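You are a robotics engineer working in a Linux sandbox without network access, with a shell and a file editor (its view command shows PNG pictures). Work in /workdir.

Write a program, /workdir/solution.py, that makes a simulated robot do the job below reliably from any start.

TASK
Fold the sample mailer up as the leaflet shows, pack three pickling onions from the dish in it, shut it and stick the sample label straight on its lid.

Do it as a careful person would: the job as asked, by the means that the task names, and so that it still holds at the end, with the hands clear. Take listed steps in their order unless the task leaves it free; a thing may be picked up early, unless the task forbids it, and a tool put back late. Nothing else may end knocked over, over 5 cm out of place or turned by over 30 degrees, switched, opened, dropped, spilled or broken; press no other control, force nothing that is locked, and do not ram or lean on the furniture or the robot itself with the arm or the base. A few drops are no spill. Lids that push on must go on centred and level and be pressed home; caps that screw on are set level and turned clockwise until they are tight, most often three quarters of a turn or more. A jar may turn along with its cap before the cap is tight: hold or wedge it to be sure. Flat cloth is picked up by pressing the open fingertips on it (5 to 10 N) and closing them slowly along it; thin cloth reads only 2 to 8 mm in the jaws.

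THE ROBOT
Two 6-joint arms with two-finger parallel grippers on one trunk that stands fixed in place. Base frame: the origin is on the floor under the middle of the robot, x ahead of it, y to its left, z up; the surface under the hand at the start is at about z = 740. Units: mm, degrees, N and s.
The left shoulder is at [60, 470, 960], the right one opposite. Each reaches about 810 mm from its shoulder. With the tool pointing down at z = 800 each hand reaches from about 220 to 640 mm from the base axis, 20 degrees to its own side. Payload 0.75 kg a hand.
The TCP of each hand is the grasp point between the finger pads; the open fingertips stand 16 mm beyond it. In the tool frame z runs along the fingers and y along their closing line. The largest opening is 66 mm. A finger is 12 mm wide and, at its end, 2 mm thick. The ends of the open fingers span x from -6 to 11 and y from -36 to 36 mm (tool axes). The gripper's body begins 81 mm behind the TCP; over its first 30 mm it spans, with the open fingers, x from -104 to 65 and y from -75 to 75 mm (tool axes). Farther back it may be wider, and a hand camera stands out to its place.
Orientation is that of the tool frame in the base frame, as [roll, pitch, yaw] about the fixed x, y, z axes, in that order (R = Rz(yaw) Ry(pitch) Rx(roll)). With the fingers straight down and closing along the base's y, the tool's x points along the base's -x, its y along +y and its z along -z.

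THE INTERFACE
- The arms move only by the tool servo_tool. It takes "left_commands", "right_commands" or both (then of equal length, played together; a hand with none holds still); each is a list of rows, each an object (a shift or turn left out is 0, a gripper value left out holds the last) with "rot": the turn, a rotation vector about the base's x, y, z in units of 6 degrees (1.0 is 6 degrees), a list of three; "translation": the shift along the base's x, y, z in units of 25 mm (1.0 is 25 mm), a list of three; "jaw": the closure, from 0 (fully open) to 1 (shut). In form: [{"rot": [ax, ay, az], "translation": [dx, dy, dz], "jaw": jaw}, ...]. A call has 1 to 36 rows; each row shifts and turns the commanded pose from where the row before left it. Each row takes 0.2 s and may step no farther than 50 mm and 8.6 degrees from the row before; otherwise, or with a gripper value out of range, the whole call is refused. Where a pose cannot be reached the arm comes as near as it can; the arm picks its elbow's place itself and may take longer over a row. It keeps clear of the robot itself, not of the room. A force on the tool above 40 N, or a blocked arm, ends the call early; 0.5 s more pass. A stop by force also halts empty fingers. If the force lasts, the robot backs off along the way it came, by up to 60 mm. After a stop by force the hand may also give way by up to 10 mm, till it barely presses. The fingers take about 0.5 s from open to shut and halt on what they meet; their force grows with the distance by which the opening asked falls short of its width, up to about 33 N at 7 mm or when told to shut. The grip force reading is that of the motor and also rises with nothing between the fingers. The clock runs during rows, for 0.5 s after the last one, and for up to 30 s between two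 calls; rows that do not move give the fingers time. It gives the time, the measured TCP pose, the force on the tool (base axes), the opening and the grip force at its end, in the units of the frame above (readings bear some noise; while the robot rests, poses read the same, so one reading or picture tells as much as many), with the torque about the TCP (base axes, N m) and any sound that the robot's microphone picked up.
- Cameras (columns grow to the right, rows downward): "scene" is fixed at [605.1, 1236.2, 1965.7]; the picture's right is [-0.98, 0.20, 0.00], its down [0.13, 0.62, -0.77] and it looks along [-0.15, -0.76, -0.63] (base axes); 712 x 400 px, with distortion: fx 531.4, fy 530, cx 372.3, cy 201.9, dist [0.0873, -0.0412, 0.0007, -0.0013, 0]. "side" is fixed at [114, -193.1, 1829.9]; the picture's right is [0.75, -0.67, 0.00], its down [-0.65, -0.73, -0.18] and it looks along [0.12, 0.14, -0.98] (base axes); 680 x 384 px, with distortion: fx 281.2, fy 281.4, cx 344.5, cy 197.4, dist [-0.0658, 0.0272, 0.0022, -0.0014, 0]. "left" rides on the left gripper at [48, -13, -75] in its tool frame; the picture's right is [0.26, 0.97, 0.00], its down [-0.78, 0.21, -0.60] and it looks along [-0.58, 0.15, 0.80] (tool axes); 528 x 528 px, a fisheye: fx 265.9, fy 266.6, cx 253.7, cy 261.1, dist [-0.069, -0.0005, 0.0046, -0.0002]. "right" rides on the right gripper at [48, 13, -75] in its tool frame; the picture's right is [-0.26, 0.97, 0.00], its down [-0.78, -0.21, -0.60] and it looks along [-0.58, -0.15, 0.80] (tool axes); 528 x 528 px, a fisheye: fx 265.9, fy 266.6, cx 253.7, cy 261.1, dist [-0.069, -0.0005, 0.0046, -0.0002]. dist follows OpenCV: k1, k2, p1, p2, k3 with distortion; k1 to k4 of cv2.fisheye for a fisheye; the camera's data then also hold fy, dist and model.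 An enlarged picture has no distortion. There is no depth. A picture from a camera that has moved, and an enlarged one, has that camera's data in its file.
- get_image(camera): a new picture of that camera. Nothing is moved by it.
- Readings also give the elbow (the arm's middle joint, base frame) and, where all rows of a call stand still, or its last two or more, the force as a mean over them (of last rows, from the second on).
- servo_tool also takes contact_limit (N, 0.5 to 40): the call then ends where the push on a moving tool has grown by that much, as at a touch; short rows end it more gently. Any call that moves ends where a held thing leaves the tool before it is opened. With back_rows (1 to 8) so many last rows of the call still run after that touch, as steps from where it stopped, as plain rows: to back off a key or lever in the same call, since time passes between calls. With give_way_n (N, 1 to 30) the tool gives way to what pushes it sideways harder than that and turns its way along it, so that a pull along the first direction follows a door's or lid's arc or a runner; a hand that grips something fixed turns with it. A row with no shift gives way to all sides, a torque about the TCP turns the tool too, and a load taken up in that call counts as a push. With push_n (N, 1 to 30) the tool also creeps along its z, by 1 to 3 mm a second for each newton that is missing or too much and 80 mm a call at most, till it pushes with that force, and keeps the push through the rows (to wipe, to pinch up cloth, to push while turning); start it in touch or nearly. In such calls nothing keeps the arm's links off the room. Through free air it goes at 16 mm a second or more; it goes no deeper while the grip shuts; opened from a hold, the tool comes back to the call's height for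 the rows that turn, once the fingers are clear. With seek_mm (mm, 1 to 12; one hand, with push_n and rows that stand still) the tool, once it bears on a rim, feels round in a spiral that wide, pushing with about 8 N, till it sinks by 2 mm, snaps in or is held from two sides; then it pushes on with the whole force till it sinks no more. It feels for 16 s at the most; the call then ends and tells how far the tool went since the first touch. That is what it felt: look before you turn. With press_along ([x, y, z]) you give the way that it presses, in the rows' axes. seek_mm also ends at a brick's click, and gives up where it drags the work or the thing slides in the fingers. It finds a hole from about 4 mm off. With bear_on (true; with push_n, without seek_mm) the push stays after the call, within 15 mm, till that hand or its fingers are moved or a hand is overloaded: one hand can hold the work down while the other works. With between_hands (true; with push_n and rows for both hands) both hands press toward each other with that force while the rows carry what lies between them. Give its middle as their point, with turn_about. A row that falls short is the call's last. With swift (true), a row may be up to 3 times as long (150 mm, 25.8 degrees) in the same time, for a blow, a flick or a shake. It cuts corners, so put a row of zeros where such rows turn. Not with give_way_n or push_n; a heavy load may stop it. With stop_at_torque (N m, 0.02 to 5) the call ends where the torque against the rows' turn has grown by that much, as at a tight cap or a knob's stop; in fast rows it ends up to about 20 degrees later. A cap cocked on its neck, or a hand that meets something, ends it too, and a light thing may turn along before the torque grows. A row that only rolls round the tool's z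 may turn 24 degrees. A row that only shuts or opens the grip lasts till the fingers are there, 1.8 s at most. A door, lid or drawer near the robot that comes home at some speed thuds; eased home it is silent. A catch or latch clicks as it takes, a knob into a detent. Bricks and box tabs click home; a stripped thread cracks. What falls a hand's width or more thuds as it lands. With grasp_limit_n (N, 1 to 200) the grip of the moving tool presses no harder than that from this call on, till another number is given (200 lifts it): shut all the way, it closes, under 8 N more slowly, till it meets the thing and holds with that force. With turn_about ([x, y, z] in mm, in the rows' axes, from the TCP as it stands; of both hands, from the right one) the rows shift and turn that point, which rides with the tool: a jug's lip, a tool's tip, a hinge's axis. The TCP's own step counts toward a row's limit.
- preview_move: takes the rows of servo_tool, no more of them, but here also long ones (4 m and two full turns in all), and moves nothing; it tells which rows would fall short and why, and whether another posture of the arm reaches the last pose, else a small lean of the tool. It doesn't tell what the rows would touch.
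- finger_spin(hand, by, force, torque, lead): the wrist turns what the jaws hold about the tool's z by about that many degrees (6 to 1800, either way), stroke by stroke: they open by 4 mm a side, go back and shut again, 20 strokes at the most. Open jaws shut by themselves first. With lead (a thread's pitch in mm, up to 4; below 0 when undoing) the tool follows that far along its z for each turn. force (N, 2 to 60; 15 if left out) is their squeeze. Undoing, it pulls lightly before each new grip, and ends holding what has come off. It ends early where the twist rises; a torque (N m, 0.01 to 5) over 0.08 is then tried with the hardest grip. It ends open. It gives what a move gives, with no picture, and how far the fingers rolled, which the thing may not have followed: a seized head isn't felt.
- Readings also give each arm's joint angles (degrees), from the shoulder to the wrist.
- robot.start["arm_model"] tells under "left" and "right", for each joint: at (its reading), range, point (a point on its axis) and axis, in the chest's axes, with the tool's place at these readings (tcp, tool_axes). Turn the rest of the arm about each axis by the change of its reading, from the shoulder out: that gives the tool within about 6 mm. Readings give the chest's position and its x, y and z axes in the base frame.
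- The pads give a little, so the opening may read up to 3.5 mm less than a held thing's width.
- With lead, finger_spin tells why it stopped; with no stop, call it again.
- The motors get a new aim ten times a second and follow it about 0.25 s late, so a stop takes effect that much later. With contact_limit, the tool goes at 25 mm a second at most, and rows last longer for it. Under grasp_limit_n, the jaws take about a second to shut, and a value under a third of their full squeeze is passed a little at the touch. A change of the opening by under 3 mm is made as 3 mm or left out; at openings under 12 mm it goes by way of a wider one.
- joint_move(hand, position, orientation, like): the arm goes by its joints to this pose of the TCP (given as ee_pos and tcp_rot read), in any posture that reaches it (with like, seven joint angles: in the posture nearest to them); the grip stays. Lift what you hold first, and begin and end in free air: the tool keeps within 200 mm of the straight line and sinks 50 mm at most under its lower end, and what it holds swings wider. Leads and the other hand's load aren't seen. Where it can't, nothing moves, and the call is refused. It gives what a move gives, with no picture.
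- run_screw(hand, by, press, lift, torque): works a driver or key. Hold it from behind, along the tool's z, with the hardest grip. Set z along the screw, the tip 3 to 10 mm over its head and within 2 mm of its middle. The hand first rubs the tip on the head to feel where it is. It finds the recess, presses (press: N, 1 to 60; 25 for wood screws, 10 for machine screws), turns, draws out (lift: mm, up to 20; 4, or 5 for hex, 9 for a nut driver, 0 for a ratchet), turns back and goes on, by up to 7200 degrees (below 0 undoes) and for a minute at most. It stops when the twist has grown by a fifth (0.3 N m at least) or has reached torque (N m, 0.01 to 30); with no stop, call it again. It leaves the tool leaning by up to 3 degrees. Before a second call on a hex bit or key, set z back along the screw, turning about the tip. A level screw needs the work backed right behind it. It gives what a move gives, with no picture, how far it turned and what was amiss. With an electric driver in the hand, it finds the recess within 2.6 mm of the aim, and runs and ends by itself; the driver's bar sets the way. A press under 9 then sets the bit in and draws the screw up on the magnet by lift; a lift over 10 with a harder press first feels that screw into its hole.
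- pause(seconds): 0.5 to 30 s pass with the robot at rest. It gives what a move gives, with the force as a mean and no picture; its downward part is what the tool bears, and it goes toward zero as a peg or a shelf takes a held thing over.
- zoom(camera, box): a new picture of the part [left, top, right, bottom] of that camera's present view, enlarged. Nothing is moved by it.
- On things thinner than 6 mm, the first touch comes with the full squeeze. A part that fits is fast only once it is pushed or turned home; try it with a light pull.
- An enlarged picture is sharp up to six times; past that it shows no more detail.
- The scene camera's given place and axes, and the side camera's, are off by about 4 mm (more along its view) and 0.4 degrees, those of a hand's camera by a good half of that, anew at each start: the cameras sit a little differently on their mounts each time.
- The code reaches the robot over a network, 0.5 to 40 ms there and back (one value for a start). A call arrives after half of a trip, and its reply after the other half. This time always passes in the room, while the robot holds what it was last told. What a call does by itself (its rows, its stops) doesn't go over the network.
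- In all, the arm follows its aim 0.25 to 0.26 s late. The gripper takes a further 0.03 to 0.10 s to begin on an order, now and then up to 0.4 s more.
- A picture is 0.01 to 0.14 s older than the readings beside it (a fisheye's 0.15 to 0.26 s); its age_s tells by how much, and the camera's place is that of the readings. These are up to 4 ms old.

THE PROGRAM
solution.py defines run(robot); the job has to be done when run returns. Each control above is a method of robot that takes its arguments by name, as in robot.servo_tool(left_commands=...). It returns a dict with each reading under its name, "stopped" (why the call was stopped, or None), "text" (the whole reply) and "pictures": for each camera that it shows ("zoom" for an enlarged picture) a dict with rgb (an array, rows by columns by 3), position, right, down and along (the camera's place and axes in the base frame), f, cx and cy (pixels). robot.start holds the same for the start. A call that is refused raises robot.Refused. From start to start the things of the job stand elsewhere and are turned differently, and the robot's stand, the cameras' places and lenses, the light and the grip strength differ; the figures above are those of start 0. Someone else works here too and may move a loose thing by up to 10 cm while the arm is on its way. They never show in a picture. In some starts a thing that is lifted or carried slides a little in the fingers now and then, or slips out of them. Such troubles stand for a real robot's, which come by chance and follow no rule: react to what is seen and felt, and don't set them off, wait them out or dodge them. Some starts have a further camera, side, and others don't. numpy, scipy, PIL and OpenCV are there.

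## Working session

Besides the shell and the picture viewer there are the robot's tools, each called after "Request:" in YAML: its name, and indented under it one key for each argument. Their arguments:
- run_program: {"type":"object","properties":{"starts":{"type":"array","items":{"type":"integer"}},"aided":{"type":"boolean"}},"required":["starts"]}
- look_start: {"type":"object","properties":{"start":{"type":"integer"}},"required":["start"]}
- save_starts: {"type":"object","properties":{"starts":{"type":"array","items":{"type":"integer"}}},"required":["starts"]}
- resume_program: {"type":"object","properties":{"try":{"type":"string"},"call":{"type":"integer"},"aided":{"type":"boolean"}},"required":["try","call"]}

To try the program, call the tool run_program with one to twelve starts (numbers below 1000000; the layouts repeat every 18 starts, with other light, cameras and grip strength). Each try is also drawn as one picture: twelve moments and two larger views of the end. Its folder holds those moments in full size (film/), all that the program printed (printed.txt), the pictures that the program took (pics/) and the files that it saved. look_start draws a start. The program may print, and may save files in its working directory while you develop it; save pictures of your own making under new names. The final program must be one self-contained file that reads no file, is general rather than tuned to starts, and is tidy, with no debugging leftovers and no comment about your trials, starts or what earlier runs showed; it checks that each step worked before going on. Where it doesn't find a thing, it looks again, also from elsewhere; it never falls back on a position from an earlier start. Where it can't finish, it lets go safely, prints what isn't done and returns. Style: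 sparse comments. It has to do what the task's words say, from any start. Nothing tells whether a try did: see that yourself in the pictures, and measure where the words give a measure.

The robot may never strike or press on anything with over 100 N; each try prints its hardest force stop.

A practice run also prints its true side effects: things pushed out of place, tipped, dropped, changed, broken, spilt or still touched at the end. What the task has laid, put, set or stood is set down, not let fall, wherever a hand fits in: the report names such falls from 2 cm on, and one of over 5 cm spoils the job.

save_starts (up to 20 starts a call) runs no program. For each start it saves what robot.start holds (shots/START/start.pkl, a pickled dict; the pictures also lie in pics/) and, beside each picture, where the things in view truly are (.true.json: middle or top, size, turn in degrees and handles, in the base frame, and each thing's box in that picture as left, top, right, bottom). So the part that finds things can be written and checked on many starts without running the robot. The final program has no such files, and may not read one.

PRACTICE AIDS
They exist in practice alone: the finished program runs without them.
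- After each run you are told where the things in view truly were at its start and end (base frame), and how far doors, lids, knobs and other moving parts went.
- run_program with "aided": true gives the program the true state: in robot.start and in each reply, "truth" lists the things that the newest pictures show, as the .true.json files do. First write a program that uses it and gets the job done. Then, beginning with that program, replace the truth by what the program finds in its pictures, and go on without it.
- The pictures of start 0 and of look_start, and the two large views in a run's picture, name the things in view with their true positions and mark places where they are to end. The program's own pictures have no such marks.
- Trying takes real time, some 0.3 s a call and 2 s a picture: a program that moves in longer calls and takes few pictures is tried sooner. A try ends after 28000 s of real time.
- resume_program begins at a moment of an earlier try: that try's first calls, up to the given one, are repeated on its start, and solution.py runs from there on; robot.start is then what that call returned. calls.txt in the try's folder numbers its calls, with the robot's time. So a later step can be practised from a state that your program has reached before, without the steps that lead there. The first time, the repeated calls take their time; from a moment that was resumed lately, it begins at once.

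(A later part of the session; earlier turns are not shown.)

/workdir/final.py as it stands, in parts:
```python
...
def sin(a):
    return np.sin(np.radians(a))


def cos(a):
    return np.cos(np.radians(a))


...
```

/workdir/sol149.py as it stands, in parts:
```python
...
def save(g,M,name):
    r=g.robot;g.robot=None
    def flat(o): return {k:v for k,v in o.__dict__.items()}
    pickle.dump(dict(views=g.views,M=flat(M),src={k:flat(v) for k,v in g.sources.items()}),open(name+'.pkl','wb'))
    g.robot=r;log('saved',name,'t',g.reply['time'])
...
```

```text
truly, at the end (base frame, mm): sample mailer middle [384.0, -33.0, 741.0], turned -84.0 degrees; pickling onion middle [399.0, 22.0, 763.0], turned -175.0 degrees; sample mailer inside top [388.0, -33.0, 743.0], turned -84.0 degrees; pickling onion middle [407.0, -85.0, 764.0], turned -172.0 degrees; pickling onion middle [371.0, -36.0, 762.0], turned -173.0 degrees; sample label middle [380.0, -53.0, 806.0], turned -83.0 degrees; sample mailer left wall top middle [373.0, 62.0, 806.0], turned to 92.3 degrees (shut 90.0, open 0.0); sample mailer right wall top middle [395.0, -128.0, 807.0], turned to 89.7 degrees (shut 90.0, open 0.0); sample mailer left outer wall middle [373.0, 65.0, 774.0], turned to 89.6 degrees (shut 90.0, open 0.0); sample mailer left inner wall middle [373.0, 58.0, 774.0], turned to 87.0 degrees (shut 90.0, open 0.0); sample mailer right outer wall middle [395.0, -131.0, 774.0], turned to 89.6 degrees (shut 90.0, open 0.0); sample mailer left lid wing middle [376.0, 48.0, 781.0], turned to 102.4 degrees (shut 90.0, open 0.0); sample mailer right inner wall middle [394.0, -124.0, 775.0], turned to 89.6 degrees (shut 90.0, open 0.0); sample mailer right lid wing middle [394.0, -114.0, 781.0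], turned to 103.1 degrees (shut 90.0, open 0.0); label feeder middle [343.0, -400.0, 777.0], turned -124.0 degrees; dish middle [347.0, 343.0, 749.0], turned 31.0 degrees
truly, parts that move: sample mailer right back ear turns from 90 (shut) to 0 (open) degrees: 0 at the start, -40.1 to 155 on the way, 89.5 at the end; sample mailer right lid wing turns from 90 (shut) to 0 (open) degrees: 0 at the start, -1.1 to 172 on the way, 103.1 at the end; sample mailer back wall turns from 90 (shut) to 0 (open) degrees: -0 at the start, -0 to 103.8 on the way, 91.2 at the end; sample mailer lid turns from 90 (shut) to 0 (open) degrees: -0 at the start, -1.9 to 91.5 on the way, 91.2 at the end; sample mailer right outer wall turns from 90 (shut) to 0 (open) degrees: -0 at the start, -0.6 to 90.5 on the way, 89.6 at the end; sample mailer right wall top turns from 90 (shut) to 0 (open) degrees: 0 at the start, 0 to 99 on the way, 89.7 at the end; sample mailer tuck flap turns from 90 (shut) to 0 (open) degrees: -0 at the start, -0 to 137.4 on the way, 88.4 at the end; sample mailer right inner wall turns from 90 (shut) to 0 (open) degrees: 0 at the start, -0.1 to 106.1 on the way, 89.6 at the end

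start 234: the program ran to its end; ended at 1323 s after 998 calls; force stops 2, the hardest at 40 N; side effects: none; picture: runs/150_start234/film.png
truly, at the start (base frame, mm): sample mailer middle [288.0, 25.0, 741.0], turned -59.0 degrees; pickling onion middle [442.0, 295.0, 763.0], turned -97.0 degrees; sample mailer inside top [292.0, 27.0, 743.0], turned -59.0 degrees; pickling onion middle [291.0, 313.0, 764.0], turned -97.0 degrees; pickling onion middle [366.0, 299.0, 765.0], turned -97.0 degrees; sample label middle [315.0, -438.0, 815.0], turned -63.0 degrees; sample mailer right outer wall middle [356.0, -88.0, 741.0], turned to -0.0 degrees (shut 90.0, open 0.0); sample mailer right wall top middle [374.0, -118.0, 741.0], turned to 0.0 degrees (shut 90.0, open 0.0); sample mailer right front ear middle [275.0, -124.0, 741.0], turned to -0.0 degrees (shut 90.0, open 0.0); sample mailer right inner wall middle [392.0, -149.0, 741.0], turned to 0.0 degrees (shut 90.0, open 0.0); sample mailer right back ear middle [425.0, -33.0, 741.0], turned to 0.0 degrees (shut 90.0, open 0.0); sample mailer front wall middle [212.0, -21.0, 741.0], turned to 0.0 degrees (shut 90.0, open 0.0); sample mailer back wall middle [365.0, 71.0, 741.0], turned to -0.0 degrees (shut 90.0, open 0.0); dish middle [366.0, 304.0, 749.0], turned -97.0 degrees; sample mailer left lid wing middle [382.0, 211.0, 741.0], turned to 0.0 degrees (shut 90.0, open 0.0); sample mailer right lid wing middle [497.0, 20.0, 741.0], turned to 0.0 degrees (shut 90.0, open 0.0)
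truly, at the end (base frame, mm): sample mailer middle [397.0, -21.0, 741.0], turned -82.0 degrees; pickling onion middle [407.0, 38.0, 762.0], turned -175.0 degrees; sample mailer inside top [401.0, -21.0, 743.0], turned -82.0 degrees; pickling onion middle [417.0, -71.0, 764.0], turned -174.0 degrees; pickling onion middle [379.0, -17.0, 763.0], turned -178.0 degrees; sample label middle [393.0, -41.0, 806.0], turned -82.0 degrees; sample mailer left wall top middle [385.0, 73.0, 806.0], turned to 90.7 degrees (shut 90.0, open 0.0); sample mailer right wall top middle [410.0, -116.0, 806.0], turned to 93.5 degrees (shut 90.0, open 0.0); sample mailer left outer wall middle [384.0, 76.0, 774.0], turned to 89.6 degrees (shut 90.0, open 0.0); sample mailer right outer wall middle [410.0, -119.0, 774.0], turned to 89.6 degrees (shut 90.0, open 0.0); sample mailer left inner wall middle [385.0, 69.0, 774.0], turned to 88.6 degrees (shut 90.0, open 0.0); sample mailer left lid wing middle [387.0, 61.0, 781.0], turned to 99.7 degrees (shut 90.0, open 0.0); sample mailer right inner wall middle [410.0, -112.0, 774.0], turned to 85.9 degrees (shut 90.0, open 0.0); sample mailer right lid wing middle [409.0, -102.0, 781.0], turned to 103.1 degrees (shut 90.0, open 0.0); sample mailer left front ear middle [353.0, 69.0, 773.0], turned to 89.5 degrees (shut 90.0, open 0.0); dish middle [366.0, 304.0, 749.0], turned -97.0 degrees
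truly, parts that move: sample mailer right outer wall turns from 90 (shut) to 0 (open) degrees: -0 at the start, -0.9 to 90.4 on the way, 89.6 at the end; sample mailer right wall top turns from 90 (shut) to 0 (open) degrees: 0 at the start, 0 to 99.7 on the way, 93.5 at the end; sample mailer right front ear turns from 90 (shut) to 0 (open) degrees: -0 at the start, -50.8 to 165.8 on the way, 89.5 at the end; sample mailer right inner wall turns from 90 (shut) to 0 (open) degrees: 0 at the start, 0 to 106.2 on the way, 85.9 at the end; sample mailer right back ear turns from 90 (shut) to 0 (open) degrees: 0 at the start, -44.3 to 160.7 on the way, 89.5 at the end; sample mailer front wall turns from 90 (shut) to 0 (open) degrees: 0 at the start, 0 to 154.6 on the way, 89.2 at the end; sample mailer back wall turns from 90 (shut) to 0 (open) degrees: -0 at the start, -0 to 104.3 on the way, 91.2 at the end; sample mailer left lid wing turns from 90 (shut) to 0 (open) degrees: 0 at the start, 0 to 172 on the way, 99.7 at the end

start 235: the program ran to its end; ended at 1444 s after 1098 calls; force stops 1, the hardest at 40 N; side effects: none; picture: runs/150_start235/film.png
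truly, at the start (base frame, mm): sample mailer middle [336.0, -58.0, 741.0], turned -59.0 degrees; pickling onion middle [351.0, 286.0, 763.0], turned 78.0 degrees; sample mailer inside top [339.0, -56.0, 743.0], turned -59.0 degrees; pickling onion middle [499.0, 254.0, 764.0], turned 78.0 degrees; pickling onion middle [426.0, 275.0, 765.0], turned 78.0 degrees; sample label middle [302.0, -378.0, 815.0], turned -74.0 degrees; dish middle [425.0, 270.0, 749.0], turned 78.0 degrees; sample mailer left lid wing middle [431.0, 128.0, 741.0], turned to 0.0 degrees (shut 90.0, open 0.0); sample mailer front wall middle [259.0, -103.0, 741.0], turned to 0.0 degrees (shut 90.0, open 0.0); sample mailer left back ear middle [350.0, 90.0, 741.0], turned to 0.0 degrees (shut 90.0, open 0.0); sample mailer left front ear middle [199.0, 0.0, 741.0], turned to -0.0 degrees (shut 90.0, open 0.0); sample mailer left outer wall middle [269.0, 55.0, 741.0], turned to -0.0 degrees (shut 90.0, open 0.0); sample mailer right front ear middle [322.0, -206.0, 741.0], turned to -0.0 degrees (shut 90.0, open 0.0); sample mailer back wall middle [412.0, -13.0, 741.0], turned to -0.0 degrees (shut 90.0, open 0.0); sample mailer left wall top middle [251.0, 85.0, 741.0], turned to 0.0 degrees (shut 90.0, open 0.0); sample mailer right outer wall middle [403.0, -171.0, 741.0], turned to -0.0 degrees (shut 90.0, open 0.0)
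truly, at the end (base frame, mm): sample mailer middle [394.0, -29.0, 741.0], turned -83.0 degrees; pickling onion middle [407.0, 28.0, 763.0], turned -172.0 degrees; sample mailer inside top [397.0, -29.0, 743.0], turned -83.0 degrees; pickling onion middle [421.0, -74.0, 764.0], turned 9.0 degrees; pickling onion middle [376.0, -30.0, 762.0], turned 8.0 degrees; sample label middle [389.0, -49.0, 806.0], turned -84.0 degrees; sample mailer left wall top middle [382.0, 65.0, 806.0], turned to 91.8 degrees (shut 90.0, open 0.0); sample mailer right wall top middle [405.0, -124.0, 806.0], turned to 94.3 degrees (shut 90.0, open 0.0); sample mailer left outer wall middle [382.0, 69.0, 774.0], turned to 89.6 degrees (shut 90.0, open 0.0); label feeder middle [338.0, -368.0, 777.0], turned -74.0 degrees; sample mailer left inner wall middle [383.0, 62.0, 774.0], turned to 87.6 degrees (shut 90.0, open 0.0); sample mailer right outer wall middle [405.0, -127.0, 774.0], turned to 89.6 degrees (shut 90.0, open 0.0); sample mailer left lid wing middle [385.0, 52.0, 781.0], turned to 102.4 degrees (shut 90.0, open 0.0); sample mailer right front ear middle [373.0, -127.0, 773.0], turned to 89.5 degrees (shut 90.0, open 0.0); dish middle [427.0, 280.0, 749.0], turned 77.0 degrees; sample mailer right inner wall middle [404.0, -120.0, 774.0], turned to 85.0 degrees (shut 90.0, open 0.0)
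truly, parts that move: sample mailer left lid wing turns from 90 (shut) to 0 (open) degrees: 0 at the start, -0.2 to 172 on the way, 102.4 at the end; sample mailer front wall turns from 90 (shut) to 0 (open) degrees: 0 at the start, 0 to 154.1 on the way, 89.2 at the end; sample mailer left back ear turns from 90 (shut) to 0 (open) degrees: 0 at the start, -45.5 to 161.1 on the way, 89.5 at the end; sample mailer left front ear turns from 90 (shut) to 0 (open) degrees: -0 at the start, -55 to 162.4 on the way, 89.5 at the end; sample mailer left outer wall turns from 90 (shut) to 0 (open) degrees: -0 at the start, -0.1 to 90.4 on the way, 89.6 at the end; sample mailer right front ear turns from 90 (shut) to 0 (open) degrees: -0 at the start, -49.5 to 165 on the way, 89.5 at the end; sample mailer back wall turns from 90 (shut) to 0 (open) degrees: -0 at the start, -0 to 104.3 on the way, 91.2 at the end; sample mailer left wall top turns from 90 (shut) to 0 (open) degrees: 0 at the start, -0.8 to 98 on the way, 91.8 at the end

start 236: the program ran to its end; ended at 1367 s after 1061 calls; force stops 0; side effects: none; picture: runs/150_start236/film.png
truly, at the start (base frame, mm): sample mailer middle [288.0, 27.0, 741.0], turned -80.0 degrees; pickling onion middle [399.0, 262.0, 763.0], turned -157.0 degrees; sample mailer inside top [292.0, 28.0, 743.0], turned -80.0 degrees; pickling onion middle [341.0, 402.0, 764.0], turned -157.0 degrees; pickling onion middle [365.0, 330.0, 765.0], turned -157.0 degrees; sample label middle [335.0, -395.0, 815.0], turned -107.0 degrees; dish middle [370.0, 332.0, 749.0], turned -157.0 degrees; sample mailer right back ear middle [395.0, -76.0, 741.0], turned to 0.0 degrees (shut 90.0, open 0.0); sample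 mailer back wall middle [375.0, 42.0, 741.0], turned to -0.0 degrees (shut 90.0, open 0.0); sample mailer right outer wall middle [310.0, -102.0, 741.0], turned to -0.0 degrees (shut 90.0, open 0.0); sample mailer left back ear middle [353.0, 160.0, 741.0], turned to 0.0 degrees (shut 90.0, open 0.0); sample mailer right wall top middle [317.0, -137.0, 741.0], turned to 0.0 degrees (shut 90.0, open 0.0); sample mailer left lid wing middle [442.0, 167.0, 741.0], turned to 0.0 degrees (shut 90.0, open 0.0); sample mailer left inner wall middle [252.0, 226.0, 741.0], turned to 0.0 degrees (shut 90.0, open 0.0); sample mailer right lid wing middle [481.0, -52.0, 741.0], turned to 0.0 degrees (shut 90.0, open 0.0); sample mailer lid middle [461.0, 58.0, 741.0], turned to -0.0 degrees (shut 90.0, open 0.0)
truly, at the end (base frame, mm): sample mailer middle [400.0, -25.0, 741.0], turned -84.0 degrees; pickling onion middle [414.0, 30.0, 762.0], turned 6.0 degrees; sample mailer inside top [404.0, -25.0, 743.0], turned -84.0 degrees; pickling onion middle [434.0, -78.0, 764.0], turned 8.0 degrees; pickling onion middle [392.0, -27.0, 763.0], turned 7.0 degrees; sample label middle [398.0, -43.0, 806.0], turned -84.0 degrees; sample mailer left wall top middle [390.0, 69.0, 806.0], turned to 92.6 degrees (shut 90.0, open 0.0); sample mailer right wall top middle [409.0, -120.0, 806.0], turned to 93.9 degrees (shut 90.0, open 0.0); sample mailer left outer wall middle [390.0, 73.0, 774.0], turned to 89.6 degrees (shut 90.0, open 0.0); sample mailer right outer wall middle [410.0, -123.0, 774.0], turned to 89.6 degrees (shut 90.0, open 0.0); sample mailer left inner wall middle [390.0, 66.0, 774.0], turned to 86.8 degrees (shut 90.0, open 0.0); sample mailer left lid wing middle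 [392.0, 56.0, 781.0], turned to 102.4 degrees (shut 90.0, open 0.0); sample mailer right inner wall middle [409.0, -116.0, 774.0], turned to 85.5 degrees (shut 90.0, open 0.0); sample mailer left front ear middle [358.0, 66.0, 773.0], turned to 89.5 degrees (shut 90.0, open 0.0); sample mailer right lid wing middle [409.0, -107.0, 781.0], turned to 101.7 degrees (shut 90.0, open 0.0); label feeder middle [371.0, -406.0, 777.0], turned -107.0 degrees
truly, parts that move: sample mailer right back ear turns from 90 (shut) to 0 (open) degrees: 0 at the start, -43.4 to 155.4 on the way, 89.5 at the end; sample mailer back wall turns from 90 (shut) to 0 (open) degrees: -0 at the start, -0 to 103.9 on the way, 91.2 at the end; sample mailer right outer wall turns from 90 (shut) to 0 (open) degrees: -0 at the start, -0.1 to 90.4 on the way, 89.6 at the end; sample mailer left back ear turns from 90 (shut) to 0 (open) degrees: 0 at the start, -43.4 to 164.7 on the way, 89.5 at the end; sample mailer right wall top turns from 90 (shut) to 0 (open) degrees: 0 at the start, 0 to 99.6 on the way, 93.9 at the end; sample mailer left lid wing turns from 90 (shut) to 0 (open) degrees: 0 at the start, 0 to 172 on the way, 102.4 at the end; sample mailer left inner wall turns from 90 (shut) to 0 (open) degrees: 0 at the start, -0.3 to 109.9 on the way, 86.8 at the end; sample mailer right lid wing turns from 90 (shut) to 0 (open) degrees: 0 at the start, -2.5 to 172 on the way, 101.7 at the end

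start 237: the program ran to its end; ended at 1420 s after 1073 calls; force stops 5, the hardest at 40 N; side effects: none; picture: runs/150_start237/film.png
truly, at the start (base frame, mm): sample mailer middle [292.0, -5.0, 741.0], turned -128.0 degrees; pickling onion middle [365.0, 387.0, 763.0], turned 42.0 degrees; sample mailer inside top [295.0, -7.0, 743.0], turned -128.0 degrees; pickling onion middle [420.0, 334.0, 765.0], turned 42.0 degrees; pickling onion middle [467.0, 274.0, 764.0], turned 42.0 degrees; sample label middle [290.0, -420.0, 815.0], turned -82.0 degrees; dish middle [416.0, 330.0, 749.0], turned 42.0 degrees; sample mailer left inner wall middle [416.0, 155.0, 741.0], turned to 0.0 degrees (shut 90.0, open 0.0); sample mailer left wall top middle [395.0, 127.0, 741.0], turned to 0.0 degrees (shut 90.0, open 0.0); sample mailer back wall middle [363.0, -59.0, 741.0], turned to -0.0 degrees (shut 90.0, open 0.0); sample mailer left outer wall middle [373.0, 99.0, 741.0], turned to -0.0 degrees (shut 90.0, open 0.0); sample mailer left front ear middle [297.0, 144.0, 741.0], turned to -0.0 degrees (shut 90.0, open 0.0); sample mailer right back ear middle [288.0, -153.0, 741.0], turned to 0.0 degrees (shut 90.0, open 0.0); sample mailer lid middle [432.0, -113.0, 741.0], turned to -0.0 degrees (shut 90.0, open 0.0); sample mailer right lid wing middle [364.0, -201.0, 741.0], turned to 0.0 degrees (shut 90.0, open 0.0); sample mailer right outer wall middle [212.0, -108.0, 741.0], turned to -0.0 degrees (shut 90.0, open 0.0)
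truly, at the end (base frame, mm): sample mailer middle [396.0, -25.0, 741.0], turned -80.0 degrees; pickling onion middle [407.0, 28.0, 763.0], turned -172.0 degrees; sample mailer inside top [400.0, -25.0, 743.0], turned -80.0 degrees; pickling onion middle [423.0, -77.0, 764.0], turned -169.0 degrees; pickling onion middle [383.0, -29.0, 762.0], turned -169.0 degrees; sample label middle [395.0, -45.0, 806.0], turned -80.0 degrees; sample mailer left wall top middle [380.0, 68.0, 806.0], turned to 92.4 degrees (shut 90.0, open 0.0); sample mailer right wall top middle [412.0, -119.0, 806.0], turned to 93.4 degrees (shut 90.0, open 0.0); sample mailer left outer wall middle [379.0, 72.0, 774.0], turned to 89.6 degrees (shut 90.0, open 0.0); sample mailer right outer wall middle [412.0, -123.0, 774.0], turned to 89.6 degrees (shut 90.0, open 0.0); sample mailer left inner wall middle [380.0, 65.0, 774.0], turned to 86.9 degrees (shut 90.0, open 0.0); sample mailer left lid wing middle [383.0, 55.0, 781.0], turned to 102.4 degrees (shut 90.0, open 0.0); sample mailer right inner wall middle [411.0, -116.0, 774.0], turned to 85.9 degrees (shut 90.0, open 0.0); sample mailer right lid wing middle [410.0, -106.0, 781.0], turned to 102.8 degrees (shut 90.0, open 0.0); sample mailer left front ear middle [348.0, 63.0, 773.0], turned to 89.5 degrees (shut 90.0, open 0.0); dish middle [416.0, 330.0, 749.0], turned 42.0 degrees
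truly, parts that move: sample mailer left inner wall turns from 90 (shut) to 0 (open) degrees: 0 at the start, 0 to 109.7 on the way, 86.9 at the end; sample mailer left wall top turns from 90 (shut) to 0 (open) degrees: 0 at the start, -0.8 to 97.9 on the way, 92.4 at the end; sample mailer back wall turns from 90 (shut) to 0 (open) degrees: -0 at the start, -0 to 104.5 on the way, 91.2 at the end; sample mailer left outer wall turns from 90 (shut) to 0 (open) degrees: -0 at the start, -0.1 to 90.4 on the way, 89.6 at the end; sample mailer left front ear turns from 90 (shut) to 0 (open) degrees: -0 at the start, -57.9 to 161.9 on the way, 89.5 at the end; sample mailer right back ear turns from 90 (shut) to 0 (open) degrees: 0 at the start, -58 to 161 on the way, 89.5 at the end; sample mailer lid turns from 90 (shut) to 0 (open) degrees: -0 at the start, -1.7 to 91.5 on the way, 91.1 at the end; sample mailer right lid wing turns from 90 (shut) to 0 (open) degrees: 0 at the start, -3.1 to 172 on the way, 102.8 at the end

start 238: the program ran to its end; ended at 1430 s after 1136 calls; force stops 2, the hardest at 40 N; side effects: none; picture: runs/150_start238/film.png
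truly, at the start (base frame, mm): sample mailer middle [253.0, -23.0, 741.0], turned -101.0 degrees; pickling onion middle [357.0, 408.0, 764.0], turned 164.0 degrees; sample mailer inside top [257.0, -23.0, 743.0], turned -101.0 degrees; pickling onion middle [313.0, 262.0, 763.0], turned 164.0 degrees; pickling onion middle [330.0, 337.0, 765.0], turned 164.0 degrees; sample label middle [316.0, -431.0, 815.0], turned -84.0 degrees; sample mailer back wall middle [341.0, -39.0, 741.0], turned to -0.0 degrees (shut 90.0, open 0.0); sample mailer lid middle [427.0, -55.0, 741.0], turned to -0.0 degrees (shut 90.0, open 0.0); sample mailer right back ear middle [317.0, -157.0, 741.0], turned to 0.0 degrees (shut 90.0, open 0.0); sample mailer right lid wing middle [406.0, -164.0, 741.0], turned to 0.0 degrees (shut 90.0, open 0.0); sample mailer left back ear middle [361.0, 79.0, 741.0], turned to 0.0 degrees (shut 90.0, open 0.0); sample mailer right outer wall middle [229.0, -151.0, 741.0], turned to -0.0 degrees (shut 90.0, open 0.0); sample mailer left lid wing middle [447.0, 54.0, 741.0], turned to 0.0 degrees (shut 90.0, open 0.0); sample mailer left inner wall middle [290.0, 176.0, 741.0], turned to 0.0 degrees (shut 90.0, open 0.0); sample mailer tuck flap middle [509.0, -70.0, 741.0], turned to -0.0 degrees (shut 90.0, open 0.0); dish middle [335.0, 335.0, 749.0], turned 164.0 degrees
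truly, at the end (base frame, mm): sample mailer middle [385.0, -32.0, 741.0], turned -84.0 degrees; pickling onion middle [401.0, 19.0, 762.0], turned 10.0 degrees; sample mailer inside top [389.0, -31.0, 743.0], turned -84.0 degrees; pickling onion middle [422.0, -82.0, 764.0], turned 13.0 degrees; pickling onion middle [380.0, -36.0, 763.0], turned 8.0 degrees; sample label middle [381.0, -52.0, 806.0], turned -84.0 degrees; sample mailer left wall top middle [376.0, 63.0, 806.0], turned to 91.9 degrees (shut 90.0, open 0.0); sample mailer right wall top middle [395.0, -127.0, 806.0], turned to 91.3 degrees (shut 90.0, open 0.0); sample mailer left outer wall middle [376.0, 66.0, 774.0], turned to 89.6 degrees (shut 90.0, open 0.0); sample mailer right outer wall middle [395.0, -130.0, 774.0], turned to 89.6 degrees (shut 90.0, open 0.0); sample mailer left inner wall middle [376.0, 59.0, 774.0], turned to 87.5 degrees (shut 90.0, open 0.0); sample mailer left lid wing middle [378.0, 50.0, 781.0], turned to 102.4 degrees (shut 90.0, open 0.0); sample mailer right inner wall middle [394.0, -123.0, 774.0], turned to 88.1 degrees (shut 90.0, open 0.0); sample mailer left front ear middle [344.0, 60.0, 773.0], turned to 89.5 degrees (shut 90.0, open 0.0); sample mailer right lid wing middle [395.0, -113.0, 781.0], turned to 103.1 degrees (shut 90.0, open 0.0); label feeder middle [354.0, -428.0, 777.0], turned -84.0 degrees
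truly, parts that move: sample mailer back wall turns from 90 (shut) to 0 (open) degrees: -0 at the start, -0 to 103.8 on the way, 91.2 at the end; sample mailer lid turns from 90 (shut) to 0 (open) degrees: -0 at the start, -5.1 to 91.5 on the way, 91.2 at the end; sample mailer right back ear turns from 90 (shut) to 0 (open) degrees: 0 at the start, -43.9 to 161.6 on the way, 89.5 at the end; sample mailer right lid wing turns from 90 (shut) to 0 (open) degrees: 0 at the start, -8.8 to 172 on the way, 103.1 at the end; sample mailer left back ear turns from 90 (shut) to 0 (open) degrees: 0 at the start, -43.9 to 160.7 on the way, 89.5 at the end; sample mailer right outer wall turns from 90 (shut) to 0 (open) degrees: -0 at the start, -1.3 to 90.4 on the way, 89.6 at the end; sample mailer left lid wing turns from 90 (shut) to 0 (open) degrees: 0 at the start, 0 to 172 on the way, 102.4 at the end; sample mailer left inner wall turns from 90 (shut) to 0 (open) degrees: 0 at the start, -0.2 to 109.4 on the way, 87.5 at the end

start 239: the program ran to its end; ended at 1325 s after 1036 calls; force stops 0; side effects: none; picture: runs/150_start239/film.png
truly, at the start (base frame, mm): sample mailer middle [247.0, 21.0, 741.0], turned -97.0 degrees; pickling onion middle [288.0, 322.0, 764.0], turned -112.0 degrees; sample mailer inside top [251.0, 21.0, 743.0], turned -97.0 degrees; pickling onion middle [428.0, 264.0, 763.0], turned -112.0 degrees; pickling onion middle [356.0, 289.0, 765.0], turned -112.0 degrees; sample label middle [278.0, -434.0, 815.0], turned -52.0 degrees; sample mailer back wall middle [336.0, 10.0, 741.0], turned to -0.0 degrees (shut 90.0, open 0.0); sample mailer right back ear middle [319.0, -109.0, 741.0], turned to 0.0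 degrees (shut 90.0, open 0.0); dish middle [358.0, 293.0, 749.0], turned -112.0 degrees; sample mailer lid middle [422.0, -1.0, 741.0], turned to -0.0 degrees (shut 90.0, open 0.0); sample mailer right lid wing middle [408.0, -111.0, 741.0], turned to 0.0 degrees (shut 90.0, open 0.0); sample mailer right outer wall middle [230.0, -108.0, 741.0], turned to -0.0 degrees (shut 90.0, open 0.0); sample mailer right wall top middle [226.0, -144.0, 741.0], turned to 0.0 degrees (shut 90.0, open 0.0); sample mailer left inner wall middle [273.0, 222.0, 741.0], turned to 0.0 degrees (shut 90.0, open 0.0); sample mailer tuck flap middle [505.0, -12.0, 741.0], turned to -0.0 degrees (shut 90.0, open 0.0); sample mailer left back ear middle [349.0, 129.0, 741.0], turned to 0.0 degrees (shut 90.0, open 0.0)
truly, at the end (base frame, mm): sample mailer middle [395.0, -32.0, 741.0], turned -84.0 degrees; pickling onion middle [408.0, 23.0, 762.0], turned -174.0 degrees; sample mailer inside top [399.0, -32.0, 743.0], turned -84.0 degrees; pickling onion middle [413.0, -85.0, 764.0], turned -176.0 degrees; pickling onion middle [377.0, -34.0, 763.0], turned -177.0 degrees; sample label middle [392.0, -51.0, 806.0], turned -84.0 degrees; sample mailer left wall top middle [385.0, 62.0, 807.0], turned to 88.9 degrees (shut 90.0, open 0.0); sample mailer right wall top middle [405.0, -127.0, 806.0], turned to 91.9 degrees (shut 90.0, open 0.0); sample mailer left outer wall middle [384.0, 66.0, 774.0], turned to 89.6 degrees (shut 90.0, open 0.0); sample mailer right outer wall middle [405.0, -130.0, 774.0], turned to 89.6 degrees (shut 90.0, open 0.0); sample mailer left inner wall middle [385.0, 59.0, 775.0], turned to 90.5 degrees (shut 90.0, open 0.0); sample mailer left lid wing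 middle [387.0, 49.0, 781.0], turned to 102.4 degrees (shut 90.0, open 0.0); sample mailer right inner wall middle [404.0, -123.0, 774.0], turned to 87.5 degrees (shut 90.0, open 0.0); sample mailer right lid wing middle [404.0, -113.0, 781.0], turned to 103.1 degrees (shut 90.0, open 0.0); dish middle [358.0, 293.0, 749.0], turned -112.0 degrees; label feeder middle [308.0, -411.0, 777.0], turned -52.0 degrees
truly, parts that move: sample mailer back wall turns from 90 (shut) to 0 (open) degrees: -0 at the start, -0 to 104 on the way, 91.2 at the end; sample mailer right back ear turns from 90 (shut) to 0 (open) degrees: 0 at the start, -41.3 to 165.7 on the way, 89.5 at the end; sample mailer lid turns from 90 (shut) to 0 (open) degrees: -0 at the start, -4.4 to 91.5 on the way, 91.2 at the end; sample mailer right lid wing turns from 90 (shut) to 0 (open) degrees: 0 at the start, -5.5 to 172 on the way, 103.1 at the end; sample mailer right outer wall turns from 90 (shut) to 0 (open) degrees: -0 at the start, -1.3 to 90.5 on the way, 89.6 at the end; sample mailer right wall top turns from 90 (shut) to 0 (open) degrees: 0 at the start, 0 to 99 on the way, 91.9 at the end; sample mailer left inner wall turns from 90 (shut) to 0 (open) degrees: 0 at the start, 0 to 108.9 on the way, 90.5 at the end; sample mailer tuck flap turns from 90 (shut) to 0 (open) degrees: -0 at the start, -0 to 137.8 on the way, 88.4 at the end
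```

```bash
cd /workdir && cp solution.py sol150.py && cp -r src src_150 && for d in runs/150_*; do echo "$d: $(cat $d/printed.txt | head -c 300)"; done; ls runs/150_start228 runs/150_start228/film; python3 -c "
from PIL import Image
import glob
for f in sorted(glob.glob('runs/150_start228/film/*'))+['runs/150_start228/film.png']: print(f, Image.open(f).size)"
```

```text
runs/150_start228: 
runs/150_start229: 
runs/150_start230: 
runs/150_start231: 
runs/150_start232: 
runs/150_start233: 
runs/150_start234: 
runs/150_start235: 
runs/150_start236: 
runs/150_start237: 
runs/150_start238: 
runs/150_start239: 
runs/150_start228:
calls.txt
film
film.png
pics
printed.txt
solution.py

runs/150_start228/film:
00_0s.png
01_47s.png
02_82s.png
03_132s.png
04_208s.png
05_334s.png
06_465s.png
07_640s.png
08_789s.png
09_899s.png
10_1005s.png
11_1233s.png
runs/150_start228/film/00_0s.png (640, 400)
runs/150_start228/film/01_47s.png (640, 400)
runs/150_start228/film/02_82s.png (640, 400)
runs/150_start228/film/03_132s.png (640, 400)
runs/150_start228/film/04_208s.png (640, 400)
runs/150_start228/film/05_334s.png (640, 400)
runs/150_start228/film/06_465s.png (640, 400)
runs/150_start228/film/07_640s.png (640, 400)
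runs/150_start228/film/08_789s.png (640, 400)
runs/150_start228/film/09_899s.png (640, 400)
runs/150_start228/film/10_1005s.png (640, 400)
runs/150_start228/film/11_1233s.png (640, 400)
runs/150_start228/film.png (1280, 1000)
```

View /workdir/runs/150_start228/film.png

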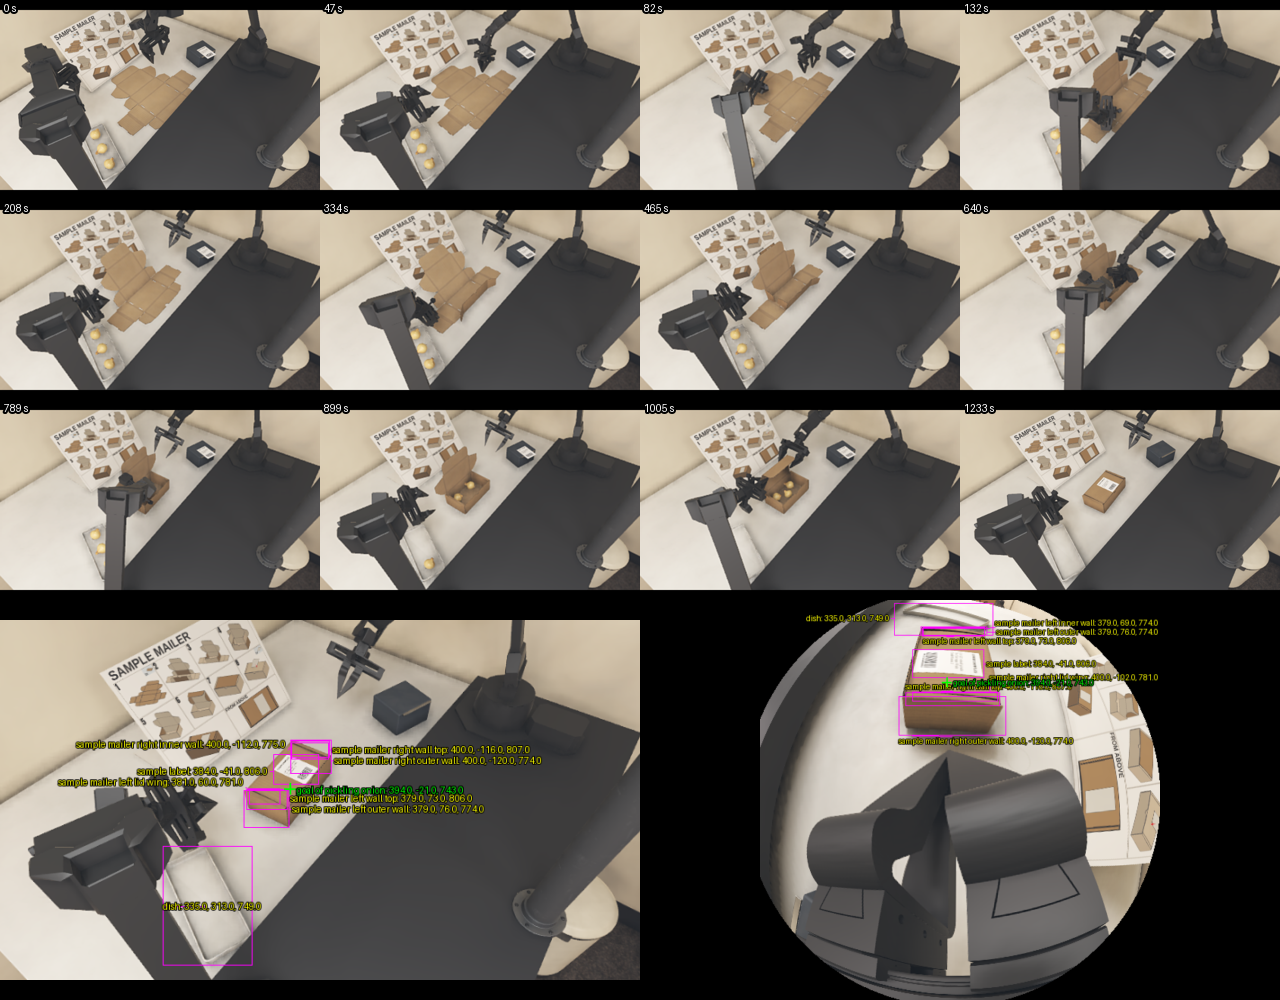

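```bash
cd /workdir && python3 -c "
from PIL import Image, ImageDraw
import glob
W=Image.new('RGB',(4*400,3*330))
V=Image.new('RGB',(4*400,3*330))
for i,d in enumerate(sorted(glob.glob('runs/150_*'))):
    im=Image.open(sorted(glob.glob(d+'/film/*'))[-1]).convert('RGB').crop((200,90,400,255)).resize((400,330),Image.LANCZOS)
    ImageDraw.Draw(im).text((4,4),d[-3:],fill=(255,0,0))
    W.paste(im,(i%4*400,i//4*330))
W.save('ends150.png')
"; ls runs/150_start228/pics | tail -8
```

```text
988_zoom.json
988_zoom.png
989_zoom.json
989_zoom.png
990_left.json
990_left.png
991_right.json
991_right.png
```

View /workdir/ends150.png

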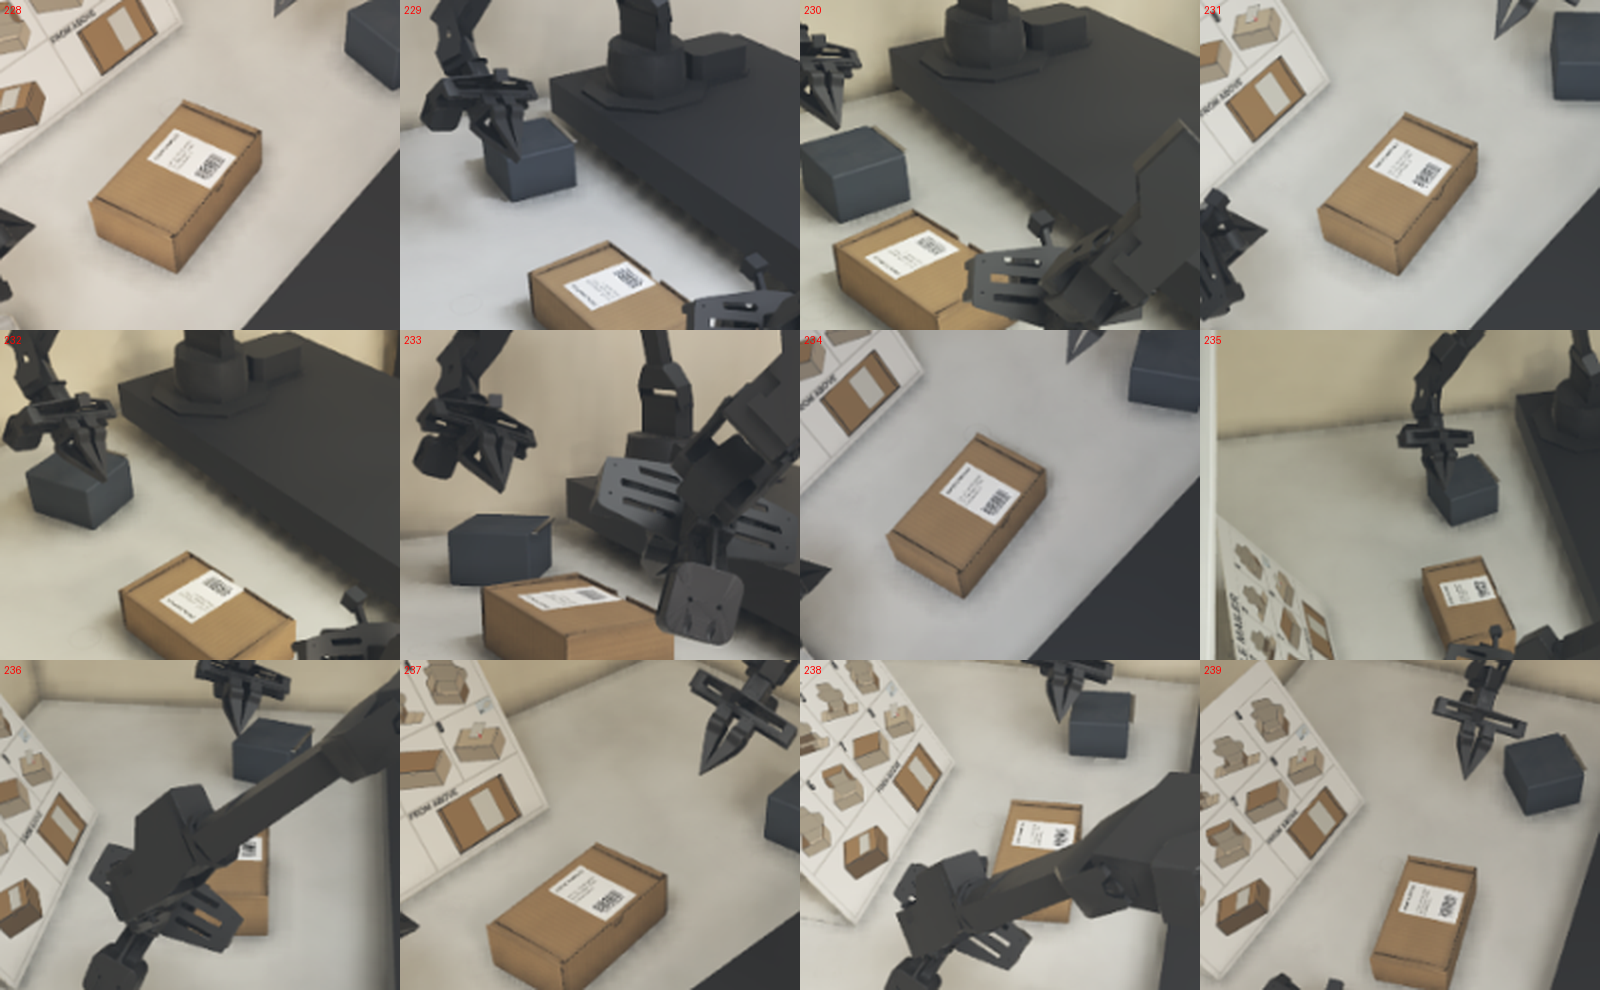

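```bash
cd /workdir && cat > m150.py <<'E'
import numpy as np
D={228:(390,-22,-84,384,-41,-84),229:(385,-29,-86,381,-49,-86),230:(395,-28,-79,400,-47,-80),231:(399,-26,-82,399,-45,-82),232:(391,-35,-83,382,-53,-83),233:(384,-33,-84,380,-53,-83),234:(397,-21,-82,393,-41,-82),235:(394,-29,-83,389,-49,-84),236:(400,-25,-84,398,-43,-84),237:(396,-25,-80,395,-45,-80),238:(385,-32,-84,381,-52,-84),239:(395,-32,-84,392,-51,-84)}
V=[]
for k,(x,y,a,lx,ly,la) in D.items():
    c,s=np.cos(np.radians(a)),np.sin(np.radians(a)); dx,dy=lx-x,ly-y
    V.append(-s*dx+c*dy); print(k,'u %.1f v %.1f turn %d'%(c*dx+s*dy,V[-1],la-a))
print(np.mean(V),np.std(V))
E
python3 m150.py; cat src/j_label.py; grep -n "def label_frame" -A45 src/d_things.py
```

```text
228 u 18.3 v -8.0 turn 0
229 u 19.7 v -5.4 turn 0
230 u 19.6 v 1.3 turn -1
231 u 18.8 v -2.6 turn 0
232 u 16.8 v -11.1 turn 0
233 u 19.5 v -6.1 turn 1
234 u 19.2 v -6.7 turn 0
235 u 19.2 v -7.4 turn -1
236 u 17.7 v -3.9 turn 0
237 u 19.5 v -4.5 turn 0
238 u 19.5 v -6.1 turn 0
239 u 18.6 v -5.0 turn 0
-5.450545403971961 2.910465947604703


LID_TOP = 67.5


class Labeller(Packer):
    """The label: its free end is curled up between upright fingers, then it is laid on the lid."""

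    def find_label(self):
        """Where the label lies on its feeder."""
        rig, hand = self.rig, self.hand(1)
        for at in ((340, -385, 940), (400, -330, 980), (300, -440, 960)):
            self.go(1, pose(aim(-Z, -X), at), 0)
            shot = rig.shot(hand.name)
            guesses = spot_labels(shot)
            if self.supply is not None:
                guesses += [vec(*apply(label_frame(self.supply), slid * X)[:2], self.supply[2]) for slid in (0, 18, 36)]
            place, clear = max((fit_label([shot], guess) for guess in guesses), key=lambda found: found[1])
            log("label", place, round(clear, 2))
            if clear > 0.45:
                self.around["feeder"] = apply(label_frame(place, TABLE), box_points((-22, -60, 0), (99, 60, 76), 10))
                return place
        raise Failed("there is no label on the feeder")

    def take_label(self):
        rig, hand = self.rig, self.hand(1)
        place = self.find_label()
        self.go(1, label_frame(place) @ pose(aim(-Z, -Y), (10, 45, 60)), 0)
        place, clear = fit_label([rig.shot(hand.name)], place, reach=6)
        log("label", place, round(clear, 2))
        if clear < 0.35:
            raise Moved("the label has been moved")
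        self.supply, L = place, label_frame(place)

        def at(R, along, up, gap=66.0):
            """The middle of the pad on the robot's side, measured from the label's free end."""
            return L @ pose(R, vec(along - 45, 0, up) - R @ (2, -np.sign(R[0, 1]) * gap / 2, 0))

        for tilt, askew in ((16, 0), (11, 16), (6, 22), (2, 26), (-3, 31), (-8, 36)):
            first, last = (turn(X, -a) @ turn(Z, -a) @ aim(-lean(-t), -Y) for t, a in ((tilt, askew), (max(0, tilt - 8), 0)))
            low = -16 * first[2, 2] - 66 * abs(first[2, 1])
            if rig.reaches(hand, at(first, -15, low)) and rig.reaches(hand, at(last, 13, 21, 0)):
                break
        log("stance", tilt, low)
        # A dab just behind the feeder's edge keeps the rest of the label down while its end is curled.
        dab = at(first, 30, -16 * first[2, 2], 0)
        self.go(1, shifted(dab, 22 * Z), 1, 100)
        self.land({hand: dab}, 3)
        self.lift_off(1)
        self.go(1, at(first, -12, 32), 0, 100)
        self.land({hand: at(first, -8.5, low)}, 3)
        rig.fly({hand: [(at(first, -6, low + 2.5), 0, np.zeros(3)), at(first, 3, low + 2.5)]}, speed=2, within=1.5)
        label_state(self, 'push', L)
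        rig.move({hand: [at(first, 7, 10), at(first, 12, 18)]}, speed=2)
        label_state(self, 'half', L)
        rig.fly({hand: [at(first, 18, 23), at(last, 22, 22.5)]}, speed=2, spin=3, within=1.5)
        label_state(self, 'curl', L)
        gaps = [*range(66, 11, -6), 0, 0, 0, 0]
        steps = [(at(last, max(22, 26 - gap / 4), 22.5, gap), 1 - late / 66) for late, gap in zip(gaps, gaps[1:])]
        rig.move({hand: steps}, speed=6.5, grasp_limit_n=200)
        label_state(self, 'shut', L)
        rig.move({hand: [at(last, *to, 0) for to in ((40, 48), (80, 98), (92, 124))]}, speed=4.5)
        label_state(self, 'off', L)

    def lay_label(self, free=65):
        rig, hand, holder = self.rig, self.hand(1), self.hand(-1)

        def at(v, w, slope=50, gap=0):
            """The lower fingertip, measured from where the label's far end is to lie."""
            return self.tool(1, vec(18, 39.5 + v, LID_TOP + w), lean(90 - slope, -90), X, -Y, gap), 1 - gap / 66

        for _ in range(3):
            self.go(1, *at(-free * cos(50), free * sin(50) + 20), 170)
            if self.look() < 6:
                break
        rig.fly({hand: [at(-free * cos(50), free * sin(50) + 4)]}, within=1)
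        rig.move({hand: [at(-(free - 1.5) * cos(a), (free - 1.5) * sin(a)) for a in (46, 46, 35, 22, 8, 8)]}, speed=3)
        label_state(self, 'lay', self.mailer.T)
        T = self.tool(-1, vec(-12, 21, LID_TOP), lean(52, 15), facing(52, 15, 90))
        self.go(-1, shifted(T, 22 * Z), 1, 120)
        self.touch({holder: T}, 6)
        rig.move({hand: [at(1.5 - free, 7, 50, gap) for gap in (7, 14, 20, 20)]})
        rig.move({hand: [at(-20 - free, 8, 50, 20), at(-38 - free, 8, 52, 20)]}, speed=3)
        label_state(self, 'pulled', self.mailer.T)
        self.lift_off(1, -1)

    def label_on_lid(self):
        """The label's place on the lid (u, v and its turn from straight), if it is there."""
        rig, T = self.rig, self.mailer.T
        self.go(1, self.tool(1, vec(45, 0, 140), lean(10), -X), 1, 140)
        place, clear = fit_label([rig.shot("right")], vec(*apply(T, (17, 0, 0))[:2], self.mailer.place[2] + 90), TABLE + LID_TOP, 20)
        found = vec(*apply(inv(T), (*place[:2], TABLE))[:2], place[2] - self.mailer.place[2] - 90)
        log("on lid", found, round(clear, 2))
        return found if clear > 0.25 else None

    def smooth_label(self, u, v):
        """Wipes the label down, along its middle and its sides, while the other hand holds the lid."""
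        hand = self.hand(1)

        def at(across, along):
            return self.tool(1, vec(u + across, v + along, LID_TOP), lean(25, -20), facing(25, -20, 0))

        T = self.tool(-1, vec(66, 0, LID_TOP), lean(34))
        self.travel({hand: (shifted(at(0, 40), 20 * Z), 1), self.hand(-1): (shifted(T, 20 * Z), 1)}, 120)
        self.confirm()
        self.touch({self.hand(-1): T}, 9)
        height = self.touch({hand: at(0, 40)}, 4)[0]
        stops = np.array([(0, 40), (0, 36), (0, -42), (18, -40), (18, 40), (-18, 40), (-18, -44)])
        for a, b in zip(stops, stops[1:]):
            self.work({hand: [(shifted(at(*b), height * Z), 1, self.along(1, vec(*2 * unit(b - a), -4)))]}, speed=5)
        label_state(self, 'wiped', self.mailer.T)
        self.lift_off(1, -1)
42:def label_frame(place, z=FEEDER_TOP):
43-    """x runs along the label from its free end, y across it; the origin is its middle."""
44-    return pose(turn(Z, place[2]), (*place[:2], z))
45-
46-
47-def spot_labels(shot):
48-    """The likeliest places of a white label on its dark feeder: x, y and heading."""
49-    grid = level_grid((120, -600), (560, -180), FEEDER_TOP, 3.0)
50-    cells = np.mgrid[-110:111:3, -110:111:3, 0:1].reshape(3, -1).T
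51-    uv, headings, scores = shot.project(grid), range(-60, 61, 6), []
52-    light, shown = sample(shot.light, uv), shot.inside(uv)
53-    shade = np.where(shown, np.clip(light / np.percentile(light[shown], 85), 0.4, 0.8) * 5 - 3, 0)
54-    for heading in headings:
55-        a, b, _ = (cells @ turn(Z, heading)).T.reshape(3, 74, 74)
56-        white = (np.abs(a) < 42) & (np.abs(b) < 27)
57-        dark = (a > -15) & (a < 90) & (np.abs(b) < 55) & ((a > 48) | (np.abs(b) > 33))
58-        scores.append(np.minimum(cv2.filter2D(shade, -1, white / white.sum()), cv2.filter2D(shade, -1, -1.0 * dark / dark.sum())))
59-    scores, places = np.array(scores), []
60-    for _ in range(4):
61-        k, i, j = np.unravel_index(scores.argmax(), scores.shape)
62-        places.append(vec(*grid[i, j, :2], headings[k]))
63-        scores[:, np.linalg.norm(grid - grid[i, j], axis=2) < 30] = -1
64-    return places
65-
66-
67-def fit_label(shots, place, z=FEEDER_TOP, reach=12):
68-    """The place near this one at which the label's outline parts white from darker ground, and how clearly it does."""
69-    along, across = np.arange(-42, 43, 3.0), np.arange(-27, 28, 3.0)
70-    rim = np.array([(a, 30 * s, 0, 0, s, 0) for a in along for s in (1, -1)] + [(45 * s, b, 0, s, 0, 0) for b in across for s in (1, -1)])
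71-    for step, width in ((reach / 4, 3.0), (1.0, 1.5), (0.3, 1.0)):
72-        offsets = np.mgrid[-4:5, -4:5, -4:5].reshape(3, -1).T * (step, step, min(step, 2.0))
73-        frames = np.array([label_frame(place + d, z) for d in offsets])
74-        inner, outer = (np.einsum("kij,nj->kni", frames[:, :3, :3], rim[:, :3] + k * rim[:, 3:]) + frames[:, None, :3, 3]
75-                        for k in (-width, width))
76-        score = 0
77-        for shot in shots:
78-            a, b, blue = shot.project(inner), shot.project(outer), shot.colour[..., 2]
79-            score = score + np.mean(np.clip(sample(blue, a) - sample(blue, b), -0.1, 0.4) * shot.inside(b), 1)
80-        place = place + offsets[score.argmax()]
81-    return place, score.max() / 0.4
```

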